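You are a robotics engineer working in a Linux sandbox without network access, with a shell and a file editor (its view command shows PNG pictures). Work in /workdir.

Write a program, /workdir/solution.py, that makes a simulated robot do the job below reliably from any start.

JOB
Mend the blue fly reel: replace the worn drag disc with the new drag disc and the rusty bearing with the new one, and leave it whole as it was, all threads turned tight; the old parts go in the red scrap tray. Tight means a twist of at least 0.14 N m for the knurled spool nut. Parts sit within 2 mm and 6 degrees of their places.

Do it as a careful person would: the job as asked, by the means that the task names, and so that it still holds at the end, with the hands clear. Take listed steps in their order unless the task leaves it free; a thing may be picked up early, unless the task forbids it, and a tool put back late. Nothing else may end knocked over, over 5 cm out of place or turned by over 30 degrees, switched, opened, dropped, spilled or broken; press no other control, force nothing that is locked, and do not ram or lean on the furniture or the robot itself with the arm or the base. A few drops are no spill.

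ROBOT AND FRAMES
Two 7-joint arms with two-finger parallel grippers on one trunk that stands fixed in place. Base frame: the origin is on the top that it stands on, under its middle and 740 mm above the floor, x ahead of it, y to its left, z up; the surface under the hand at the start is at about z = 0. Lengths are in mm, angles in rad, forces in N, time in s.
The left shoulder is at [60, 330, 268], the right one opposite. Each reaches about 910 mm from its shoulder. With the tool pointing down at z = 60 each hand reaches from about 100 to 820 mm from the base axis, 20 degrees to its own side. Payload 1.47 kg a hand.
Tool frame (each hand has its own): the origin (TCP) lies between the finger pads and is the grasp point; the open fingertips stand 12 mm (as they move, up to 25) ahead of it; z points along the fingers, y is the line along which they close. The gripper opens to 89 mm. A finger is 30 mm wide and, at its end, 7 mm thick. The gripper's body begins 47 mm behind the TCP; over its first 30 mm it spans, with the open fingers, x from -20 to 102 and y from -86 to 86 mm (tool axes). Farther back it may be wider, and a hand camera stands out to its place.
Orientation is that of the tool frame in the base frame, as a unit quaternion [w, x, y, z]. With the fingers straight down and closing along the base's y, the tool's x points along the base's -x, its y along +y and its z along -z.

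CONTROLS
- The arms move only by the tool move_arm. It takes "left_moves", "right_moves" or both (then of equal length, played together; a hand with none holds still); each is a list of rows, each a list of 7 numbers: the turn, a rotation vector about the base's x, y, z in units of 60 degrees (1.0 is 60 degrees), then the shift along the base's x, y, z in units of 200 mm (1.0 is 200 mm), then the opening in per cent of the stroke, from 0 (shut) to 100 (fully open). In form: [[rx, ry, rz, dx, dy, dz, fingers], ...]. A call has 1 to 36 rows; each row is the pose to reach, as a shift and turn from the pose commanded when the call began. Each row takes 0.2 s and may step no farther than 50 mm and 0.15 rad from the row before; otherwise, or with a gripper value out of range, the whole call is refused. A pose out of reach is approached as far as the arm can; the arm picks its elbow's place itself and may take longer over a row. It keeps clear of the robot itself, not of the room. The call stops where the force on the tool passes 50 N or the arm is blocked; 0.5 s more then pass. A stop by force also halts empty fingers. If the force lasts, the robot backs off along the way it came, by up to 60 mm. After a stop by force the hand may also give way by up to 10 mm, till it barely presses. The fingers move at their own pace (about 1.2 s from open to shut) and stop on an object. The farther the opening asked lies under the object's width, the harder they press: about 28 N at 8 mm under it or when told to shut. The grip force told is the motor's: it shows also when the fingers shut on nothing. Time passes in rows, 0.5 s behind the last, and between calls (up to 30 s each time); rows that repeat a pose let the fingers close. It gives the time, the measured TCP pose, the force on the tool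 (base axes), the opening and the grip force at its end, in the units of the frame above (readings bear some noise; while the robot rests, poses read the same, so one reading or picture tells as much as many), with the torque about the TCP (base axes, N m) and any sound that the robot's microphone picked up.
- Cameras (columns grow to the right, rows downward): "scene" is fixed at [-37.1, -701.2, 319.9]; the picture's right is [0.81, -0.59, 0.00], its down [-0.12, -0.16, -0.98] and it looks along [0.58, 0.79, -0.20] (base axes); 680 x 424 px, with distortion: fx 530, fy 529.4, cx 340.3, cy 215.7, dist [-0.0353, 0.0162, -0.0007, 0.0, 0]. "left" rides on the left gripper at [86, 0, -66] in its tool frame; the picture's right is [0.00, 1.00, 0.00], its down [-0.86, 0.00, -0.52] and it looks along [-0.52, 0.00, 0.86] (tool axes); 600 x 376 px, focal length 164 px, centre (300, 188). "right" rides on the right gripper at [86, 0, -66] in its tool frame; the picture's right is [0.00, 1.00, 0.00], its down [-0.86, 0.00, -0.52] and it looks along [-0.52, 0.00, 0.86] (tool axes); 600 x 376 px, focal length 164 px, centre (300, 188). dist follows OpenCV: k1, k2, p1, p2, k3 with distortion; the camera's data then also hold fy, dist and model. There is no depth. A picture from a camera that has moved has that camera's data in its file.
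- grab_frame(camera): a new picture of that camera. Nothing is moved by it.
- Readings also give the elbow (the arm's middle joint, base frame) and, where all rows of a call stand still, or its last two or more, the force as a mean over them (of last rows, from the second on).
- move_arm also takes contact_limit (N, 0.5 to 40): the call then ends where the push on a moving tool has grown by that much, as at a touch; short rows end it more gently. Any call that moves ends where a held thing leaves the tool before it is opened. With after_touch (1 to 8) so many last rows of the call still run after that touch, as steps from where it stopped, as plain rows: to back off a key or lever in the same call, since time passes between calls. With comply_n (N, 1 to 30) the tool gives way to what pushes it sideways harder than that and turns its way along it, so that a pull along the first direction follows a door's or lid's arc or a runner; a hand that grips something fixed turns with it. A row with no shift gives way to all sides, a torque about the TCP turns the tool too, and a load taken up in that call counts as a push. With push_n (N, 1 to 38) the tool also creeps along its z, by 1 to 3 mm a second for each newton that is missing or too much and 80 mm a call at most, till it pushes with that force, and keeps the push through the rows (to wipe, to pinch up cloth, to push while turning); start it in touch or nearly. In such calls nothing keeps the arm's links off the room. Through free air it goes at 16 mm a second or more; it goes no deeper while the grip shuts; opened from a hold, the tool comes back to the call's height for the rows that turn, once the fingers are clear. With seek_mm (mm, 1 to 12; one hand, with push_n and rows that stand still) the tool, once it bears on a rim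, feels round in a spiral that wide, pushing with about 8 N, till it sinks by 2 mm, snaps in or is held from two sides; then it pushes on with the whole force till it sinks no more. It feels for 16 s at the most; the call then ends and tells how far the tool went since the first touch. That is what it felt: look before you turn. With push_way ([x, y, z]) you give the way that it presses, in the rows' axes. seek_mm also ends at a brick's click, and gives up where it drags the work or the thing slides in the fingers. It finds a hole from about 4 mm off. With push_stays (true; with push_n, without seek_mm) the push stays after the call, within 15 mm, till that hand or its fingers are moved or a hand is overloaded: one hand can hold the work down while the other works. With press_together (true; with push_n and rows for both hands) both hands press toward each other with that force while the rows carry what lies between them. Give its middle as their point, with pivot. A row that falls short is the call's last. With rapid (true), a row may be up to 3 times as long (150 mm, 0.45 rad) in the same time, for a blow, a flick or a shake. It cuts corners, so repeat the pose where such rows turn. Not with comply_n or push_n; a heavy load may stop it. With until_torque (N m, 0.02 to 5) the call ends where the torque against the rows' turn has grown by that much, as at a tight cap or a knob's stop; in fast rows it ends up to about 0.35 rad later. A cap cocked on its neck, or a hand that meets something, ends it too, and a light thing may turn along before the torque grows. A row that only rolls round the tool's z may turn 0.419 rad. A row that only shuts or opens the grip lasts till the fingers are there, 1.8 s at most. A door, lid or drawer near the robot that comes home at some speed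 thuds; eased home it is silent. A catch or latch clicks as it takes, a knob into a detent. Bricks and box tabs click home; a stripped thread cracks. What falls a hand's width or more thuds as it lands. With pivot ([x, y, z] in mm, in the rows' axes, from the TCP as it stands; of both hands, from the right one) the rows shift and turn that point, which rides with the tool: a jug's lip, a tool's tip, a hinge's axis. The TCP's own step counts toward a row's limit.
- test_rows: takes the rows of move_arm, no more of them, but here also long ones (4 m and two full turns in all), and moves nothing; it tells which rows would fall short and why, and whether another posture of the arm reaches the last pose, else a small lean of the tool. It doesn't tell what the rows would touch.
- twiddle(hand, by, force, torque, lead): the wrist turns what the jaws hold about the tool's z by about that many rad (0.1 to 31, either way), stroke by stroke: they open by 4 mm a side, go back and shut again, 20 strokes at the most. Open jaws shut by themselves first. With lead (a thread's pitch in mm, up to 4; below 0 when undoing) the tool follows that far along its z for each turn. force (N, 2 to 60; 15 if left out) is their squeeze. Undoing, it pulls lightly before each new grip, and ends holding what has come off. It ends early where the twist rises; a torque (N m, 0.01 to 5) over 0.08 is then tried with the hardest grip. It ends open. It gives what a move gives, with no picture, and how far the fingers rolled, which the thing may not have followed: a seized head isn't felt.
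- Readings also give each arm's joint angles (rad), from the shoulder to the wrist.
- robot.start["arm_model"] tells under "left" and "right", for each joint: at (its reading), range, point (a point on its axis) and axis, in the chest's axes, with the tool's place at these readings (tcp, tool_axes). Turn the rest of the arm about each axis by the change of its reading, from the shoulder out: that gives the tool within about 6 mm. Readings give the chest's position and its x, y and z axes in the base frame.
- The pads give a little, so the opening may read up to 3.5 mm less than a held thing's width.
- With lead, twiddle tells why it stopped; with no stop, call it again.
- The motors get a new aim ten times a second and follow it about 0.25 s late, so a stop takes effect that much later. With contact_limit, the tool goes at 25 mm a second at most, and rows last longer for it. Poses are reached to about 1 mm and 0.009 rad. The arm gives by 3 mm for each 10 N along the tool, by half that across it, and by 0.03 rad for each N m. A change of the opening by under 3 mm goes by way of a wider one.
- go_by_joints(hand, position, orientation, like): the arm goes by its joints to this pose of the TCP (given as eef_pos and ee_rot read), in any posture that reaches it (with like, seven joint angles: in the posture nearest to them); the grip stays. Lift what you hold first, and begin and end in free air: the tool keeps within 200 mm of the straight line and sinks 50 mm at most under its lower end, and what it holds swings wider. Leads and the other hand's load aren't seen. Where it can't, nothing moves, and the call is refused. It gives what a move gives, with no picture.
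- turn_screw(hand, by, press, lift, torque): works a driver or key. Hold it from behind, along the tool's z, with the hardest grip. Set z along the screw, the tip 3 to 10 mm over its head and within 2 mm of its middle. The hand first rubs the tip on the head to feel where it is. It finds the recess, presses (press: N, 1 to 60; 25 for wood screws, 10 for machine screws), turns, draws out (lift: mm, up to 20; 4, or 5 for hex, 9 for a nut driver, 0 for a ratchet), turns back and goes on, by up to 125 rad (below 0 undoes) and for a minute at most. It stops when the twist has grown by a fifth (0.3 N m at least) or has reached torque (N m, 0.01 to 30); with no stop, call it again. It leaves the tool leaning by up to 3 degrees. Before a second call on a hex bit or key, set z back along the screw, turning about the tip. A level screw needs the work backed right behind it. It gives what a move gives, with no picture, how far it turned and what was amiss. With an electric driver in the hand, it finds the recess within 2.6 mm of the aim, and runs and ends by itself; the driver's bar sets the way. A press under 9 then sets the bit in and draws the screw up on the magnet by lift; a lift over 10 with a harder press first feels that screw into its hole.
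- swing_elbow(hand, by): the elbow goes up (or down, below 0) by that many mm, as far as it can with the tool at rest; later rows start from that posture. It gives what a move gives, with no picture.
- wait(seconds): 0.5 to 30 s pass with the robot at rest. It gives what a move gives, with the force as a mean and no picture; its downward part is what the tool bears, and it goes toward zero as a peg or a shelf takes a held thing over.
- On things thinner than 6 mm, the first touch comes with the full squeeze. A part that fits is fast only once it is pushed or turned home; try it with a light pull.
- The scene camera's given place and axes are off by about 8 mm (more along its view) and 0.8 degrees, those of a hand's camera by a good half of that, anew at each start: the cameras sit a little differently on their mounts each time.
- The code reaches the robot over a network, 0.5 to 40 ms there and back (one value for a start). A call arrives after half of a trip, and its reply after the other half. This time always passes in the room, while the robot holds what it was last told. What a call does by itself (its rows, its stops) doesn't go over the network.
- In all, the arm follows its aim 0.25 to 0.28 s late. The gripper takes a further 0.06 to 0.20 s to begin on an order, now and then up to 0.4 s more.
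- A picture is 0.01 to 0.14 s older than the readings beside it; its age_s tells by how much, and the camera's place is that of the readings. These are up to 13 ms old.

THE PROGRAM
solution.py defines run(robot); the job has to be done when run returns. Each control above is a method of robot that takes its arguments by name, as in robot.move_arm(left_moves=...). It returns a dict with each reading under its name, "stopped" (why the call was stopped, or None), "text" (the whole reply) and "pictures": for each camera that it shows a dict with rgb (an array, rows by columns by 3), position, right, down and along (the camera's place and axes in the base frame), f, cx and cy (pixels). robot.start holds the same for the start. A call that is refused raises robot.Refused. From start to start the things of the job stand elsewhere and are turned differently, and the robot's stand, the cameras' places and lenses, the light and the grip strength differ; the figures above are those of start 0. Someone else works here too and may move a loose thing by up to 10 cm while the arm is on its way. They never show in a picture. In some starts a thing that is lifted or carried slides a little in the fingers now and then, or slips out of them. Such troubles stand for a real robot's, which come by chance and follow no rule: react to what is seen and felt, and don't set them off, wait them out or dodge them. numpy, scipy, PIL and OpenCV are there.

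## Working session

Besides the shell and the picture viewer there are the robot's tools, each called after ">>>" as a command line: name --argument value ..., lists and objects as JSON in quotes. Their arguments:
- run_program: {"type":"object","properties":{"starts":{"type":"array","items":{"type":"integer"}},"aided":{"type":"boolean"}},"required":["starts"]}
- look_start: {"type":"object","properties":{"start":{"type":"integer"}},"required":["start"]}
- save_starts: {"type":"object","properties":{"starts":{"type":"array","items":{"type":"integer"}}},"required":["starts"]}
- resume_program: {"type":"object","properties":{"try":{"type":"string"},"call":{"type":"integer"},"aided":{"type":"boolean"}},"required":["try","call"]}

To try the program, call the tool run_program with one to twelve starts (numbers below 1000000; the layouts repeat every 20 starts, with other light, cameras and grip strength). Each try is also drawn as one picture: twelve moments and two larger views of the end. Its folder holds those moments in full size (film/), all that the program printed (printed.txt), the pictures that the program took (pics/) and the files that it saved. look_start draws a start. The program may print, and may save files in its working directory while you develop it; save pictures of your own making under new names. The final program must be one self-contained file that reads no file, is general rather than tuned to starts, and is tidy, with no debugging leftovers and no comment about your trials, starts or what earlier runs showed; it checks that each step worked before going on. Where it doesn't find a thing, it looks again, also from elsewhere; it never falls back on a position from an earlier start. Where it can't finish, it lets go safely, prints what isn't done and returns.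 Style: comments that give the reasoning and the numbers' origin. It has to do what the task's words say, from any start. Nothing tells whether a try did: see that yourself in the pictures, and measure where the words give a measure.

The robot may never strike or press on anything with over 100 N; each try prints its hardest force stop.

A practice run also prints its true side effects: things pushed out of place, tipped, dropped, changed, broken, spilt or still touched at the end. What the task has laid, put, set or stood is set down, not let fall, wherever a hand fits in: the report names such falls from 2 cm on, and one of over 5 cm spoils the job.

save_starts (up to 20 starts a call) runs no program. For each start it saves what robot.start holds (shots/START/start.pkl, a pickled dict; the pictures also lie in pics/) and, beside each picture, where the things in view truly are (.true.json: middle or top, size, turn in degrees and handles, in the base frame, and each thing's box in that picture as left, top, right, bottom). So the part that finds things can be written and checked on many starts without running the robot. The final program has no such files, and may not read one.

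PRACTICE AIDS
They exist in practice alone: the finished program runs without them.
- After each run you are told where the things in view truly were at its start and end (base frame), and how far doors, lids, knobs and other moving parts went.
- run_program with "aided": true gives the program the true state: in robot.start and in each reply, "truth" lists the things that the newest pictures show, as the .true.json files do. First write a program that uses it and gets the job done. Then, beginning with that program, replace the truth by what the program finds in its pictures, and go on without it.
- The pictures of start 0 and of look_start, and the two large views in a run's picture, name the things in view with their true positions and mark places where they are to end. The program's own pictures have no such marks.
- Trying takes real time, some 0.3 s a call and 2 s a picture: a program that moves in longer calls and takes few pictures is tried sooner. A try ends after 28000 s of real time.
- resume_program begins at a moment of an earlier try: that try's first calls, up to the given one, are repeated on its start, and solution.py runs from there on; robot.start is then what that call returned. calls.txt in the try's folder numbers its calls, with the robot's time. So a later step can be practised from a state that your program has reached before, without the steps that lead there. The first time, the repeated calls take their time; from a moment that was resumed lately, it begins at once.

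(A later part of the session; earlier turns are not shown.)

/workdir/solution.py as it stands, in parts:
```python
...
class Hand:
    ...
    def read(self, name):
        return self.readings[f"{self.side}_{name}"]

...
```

View /workdir/runs/046_start1001/film.png

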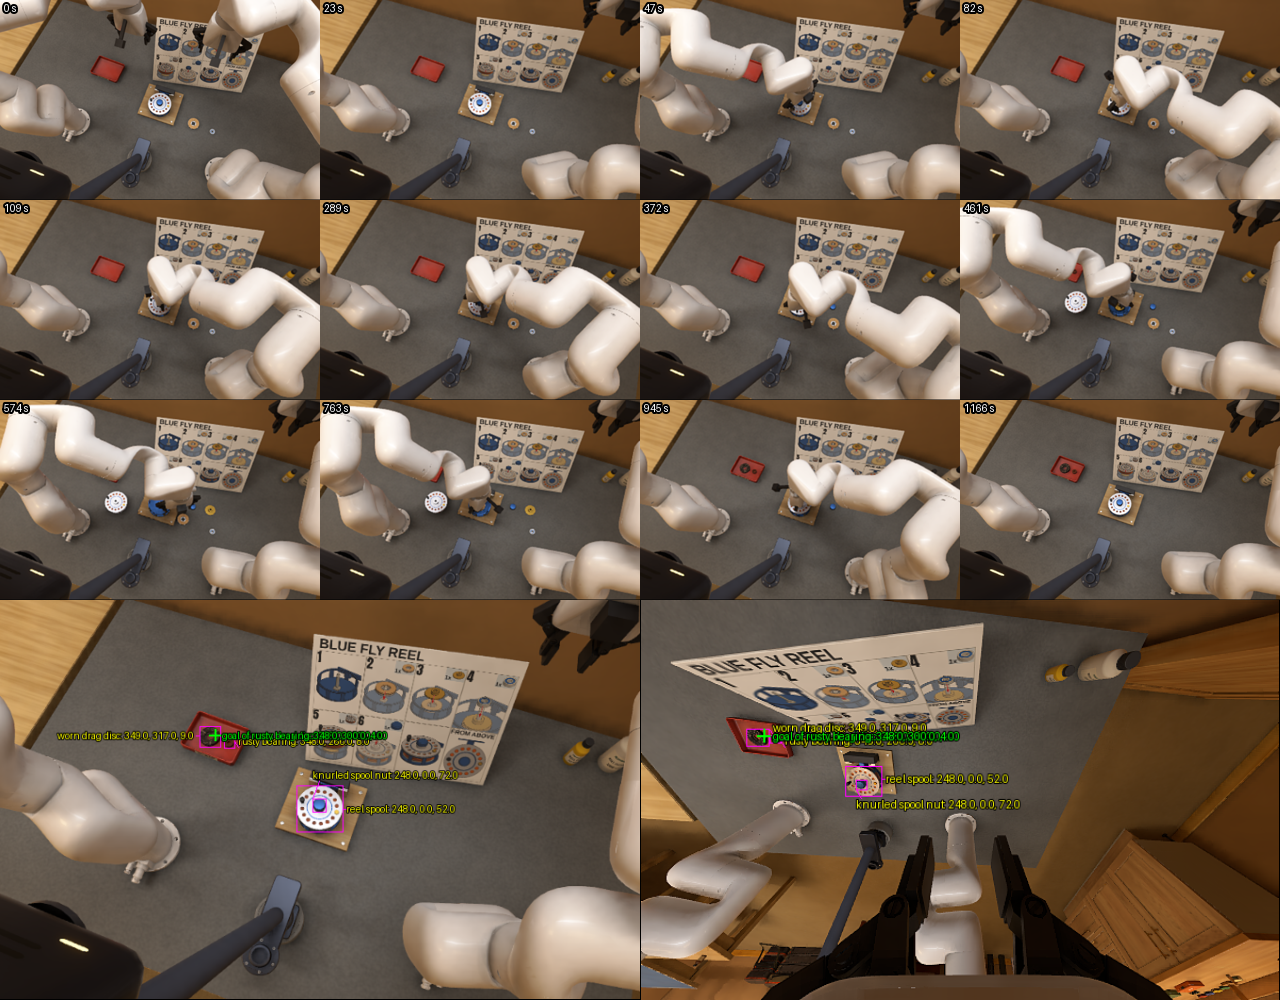

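```bash
cd /workdir && ls -la --time-style=full-iso solution.py && wc -l solution.py && python3 -c "import ast;ast.parse(open('solution.py').read());print('parses')" && grep -nE "open\(|truth|imwrite|pickle|\.save\(|np\.load" solution.py | head; ls -d runs/* | tail -30; ls -la --time-style=full-iso runs/046_start1000 runs/047_start1027
```

```text
-rw-r--r-- 1 agent agent 107665 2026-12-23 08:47:06.214922574 +0000 solution.py
2025 solution.py
parses
runs/045_start549
runs/045_start553
runs/045_start556
runs/045_start557
runs/045_start558
runs/045_start559
runs/046_start1000
runs/046_start1001
runs/046_start1002
runs/046_start1003
runs/046_start1004
runs/046_start1005
runs/046_start1006
runs/046_start1007
runs/046_start1008
runs/046_start1009
runs/046_start1010
runs/046_start1011
runs/047_start1012
runs/047_start1013
runs/047_start1014
runs/047_start1015
runs/047_start1016
runs/047_start1017
runs/047_start1018
runs/047_start1019
runs/047_start1022
runs/047_start1023
runs/047_start1026
runs/047_start1027
runs/046_start1000:
total 1712
drwxr-xr-x   4 agent agent    4096 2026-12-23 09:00:51.730885501 +0000 .
drwxr-xr-x 310 agent agent   12288 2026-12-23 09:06:56.046869140 +0000 ..
-rw-r--r--   1 agent agent    6320 1970-01-01 00:00:00.000000000 +0000 calls.txt
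drwxr-xr-x   2 agent agent    4096 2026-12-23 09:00:51.642885505 +0000 film
-rw-r--r--   1 agent agent 1604702 1970-01-01 00:00:00.000000000 +0000 film.png
drwxr-xr-x   2 agent agent    4096 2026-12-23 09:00:14.452763709 +0000 pics
-rw-r--r--   1 agent agent      54 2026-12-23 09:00:15.050887148 +0000 printed.txt
-rw-r--r--   1 agent agent  107665 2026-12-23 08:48:02.631753737 +0000 solution.py

runs/047_start1027:
total 1688
drwxr-xr-x   4 agent agent    4096 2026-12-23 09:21:28.098829977 +0000 .
drwxr-xr-x 310 agent agent   12288 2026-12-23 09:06:56.046869140 +0000 ..
-rw-r--r--   1 agent agent    9752 1970-01-01 00:00:00.000000000 +0000 calls.txt
drwxr-xr-x   2 agent agent    4096 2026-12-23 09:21:28.042829979 +0000 film
-rw-r--r--   1 agent agent 1573782 1970-01-01 00:00:00.000000000 +0000 film.png
drwxr-xr-x   2 agent agent    4096 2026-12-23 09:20:49.159094142 +0000 pics
-rw-r--r--   1 agent agent      54 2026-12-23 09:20:49.454831712 +0000 printed.txt
-rw-r--r--   1 agent agent  107665 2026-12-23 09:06:24.760197734 +0000 solution.py
```

```bash
cd /workdir && for d in runs/046_start* runs/047_start*; do echo "== $d"; tail -n 8 $d/printed.txt | cut -c1-170; done
```

```text
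== runs/046_start1000
The reel is mended and the old parts are in the tray.
== runs/046_start1001
Trying again: the spool has left the fingers.
Trying again: the new drag disc has left the fingers.
The reel is mended and the old parts are in the tray.
== runs/046_start1002
The reel is mended and the old parts are in the tray.
== runs/046_start1003
The reel is mended and the old parts are in the tray.
== runs/046_start1004
The reel is mended and the old parts are in the tray.
== runs/046_start1005
The reel is mended and the old parts are in the tray.
== runs/046_start1006
The reel is mended and the old parts are in the tray.
== runs/046_start1007
The reel is mended and the old parts are in the tray.
== runs/046_start1008
The reel is mended and the old parts are in the tray.
== runs/046_start1009
The reel is mended and the old parts are in the tray.
== runs/046_start1010
The reel is mended and the old parts are in the tray.
== runs/046_start1011
Trying again: the fingers did not close on the clutch plate.
The reel is mended and the old parts are in the tray.
== runs/047_start1012
The reel is mended and the old parts are in the tray.
== runs/047_start1013
The reel is mended and the old parts are in the tray.
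== runs/047_start1014
Trying again: the fingers did not close on the clutch plate.
The reel is mended and the old parts are in the tray.
== runs/047_start1015
The reel is mended and the old parts are in the tray.
== runs/047_start1016
The reel is mended and the old parts are in the tray.
== runs/047_start1017
Trying again: the rusty bearing has left the fingers.
The reel is mended and the old parts are in the tray.
== runs/047_start1018
The reel is mended and the old parts are in the tray.
== runs/047_start1019
Trying again: the rusty bearing has left the fingers.
The reel is mended and the old parts are in the tray.
== runs/047_start1022
The reel is mended and the old parts are in the tray.
== runs/047_start1023
Trying again: the spool has left the fingers.
The reel is mended and the old parts are in the tray.
== runs/047_start1026
Trying again: the spool has left the fingers.
Trying again: the clutch plate has left the fingers.
Trying again: the clutch plate has left the fingers.
The reel is mended and the old parts are in the tray.
== runs/047_start1027
The reel is mended and the old parts are in the tray.
```

```bash
cd /workdir && md5sum solution.py runs/046_start*/solution.py runs/047_start*/solution.py | awk '{print $1}' | sort | uniq -c
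```

```text
     25 ecd7043980b616199b3c62a1abc07740
```

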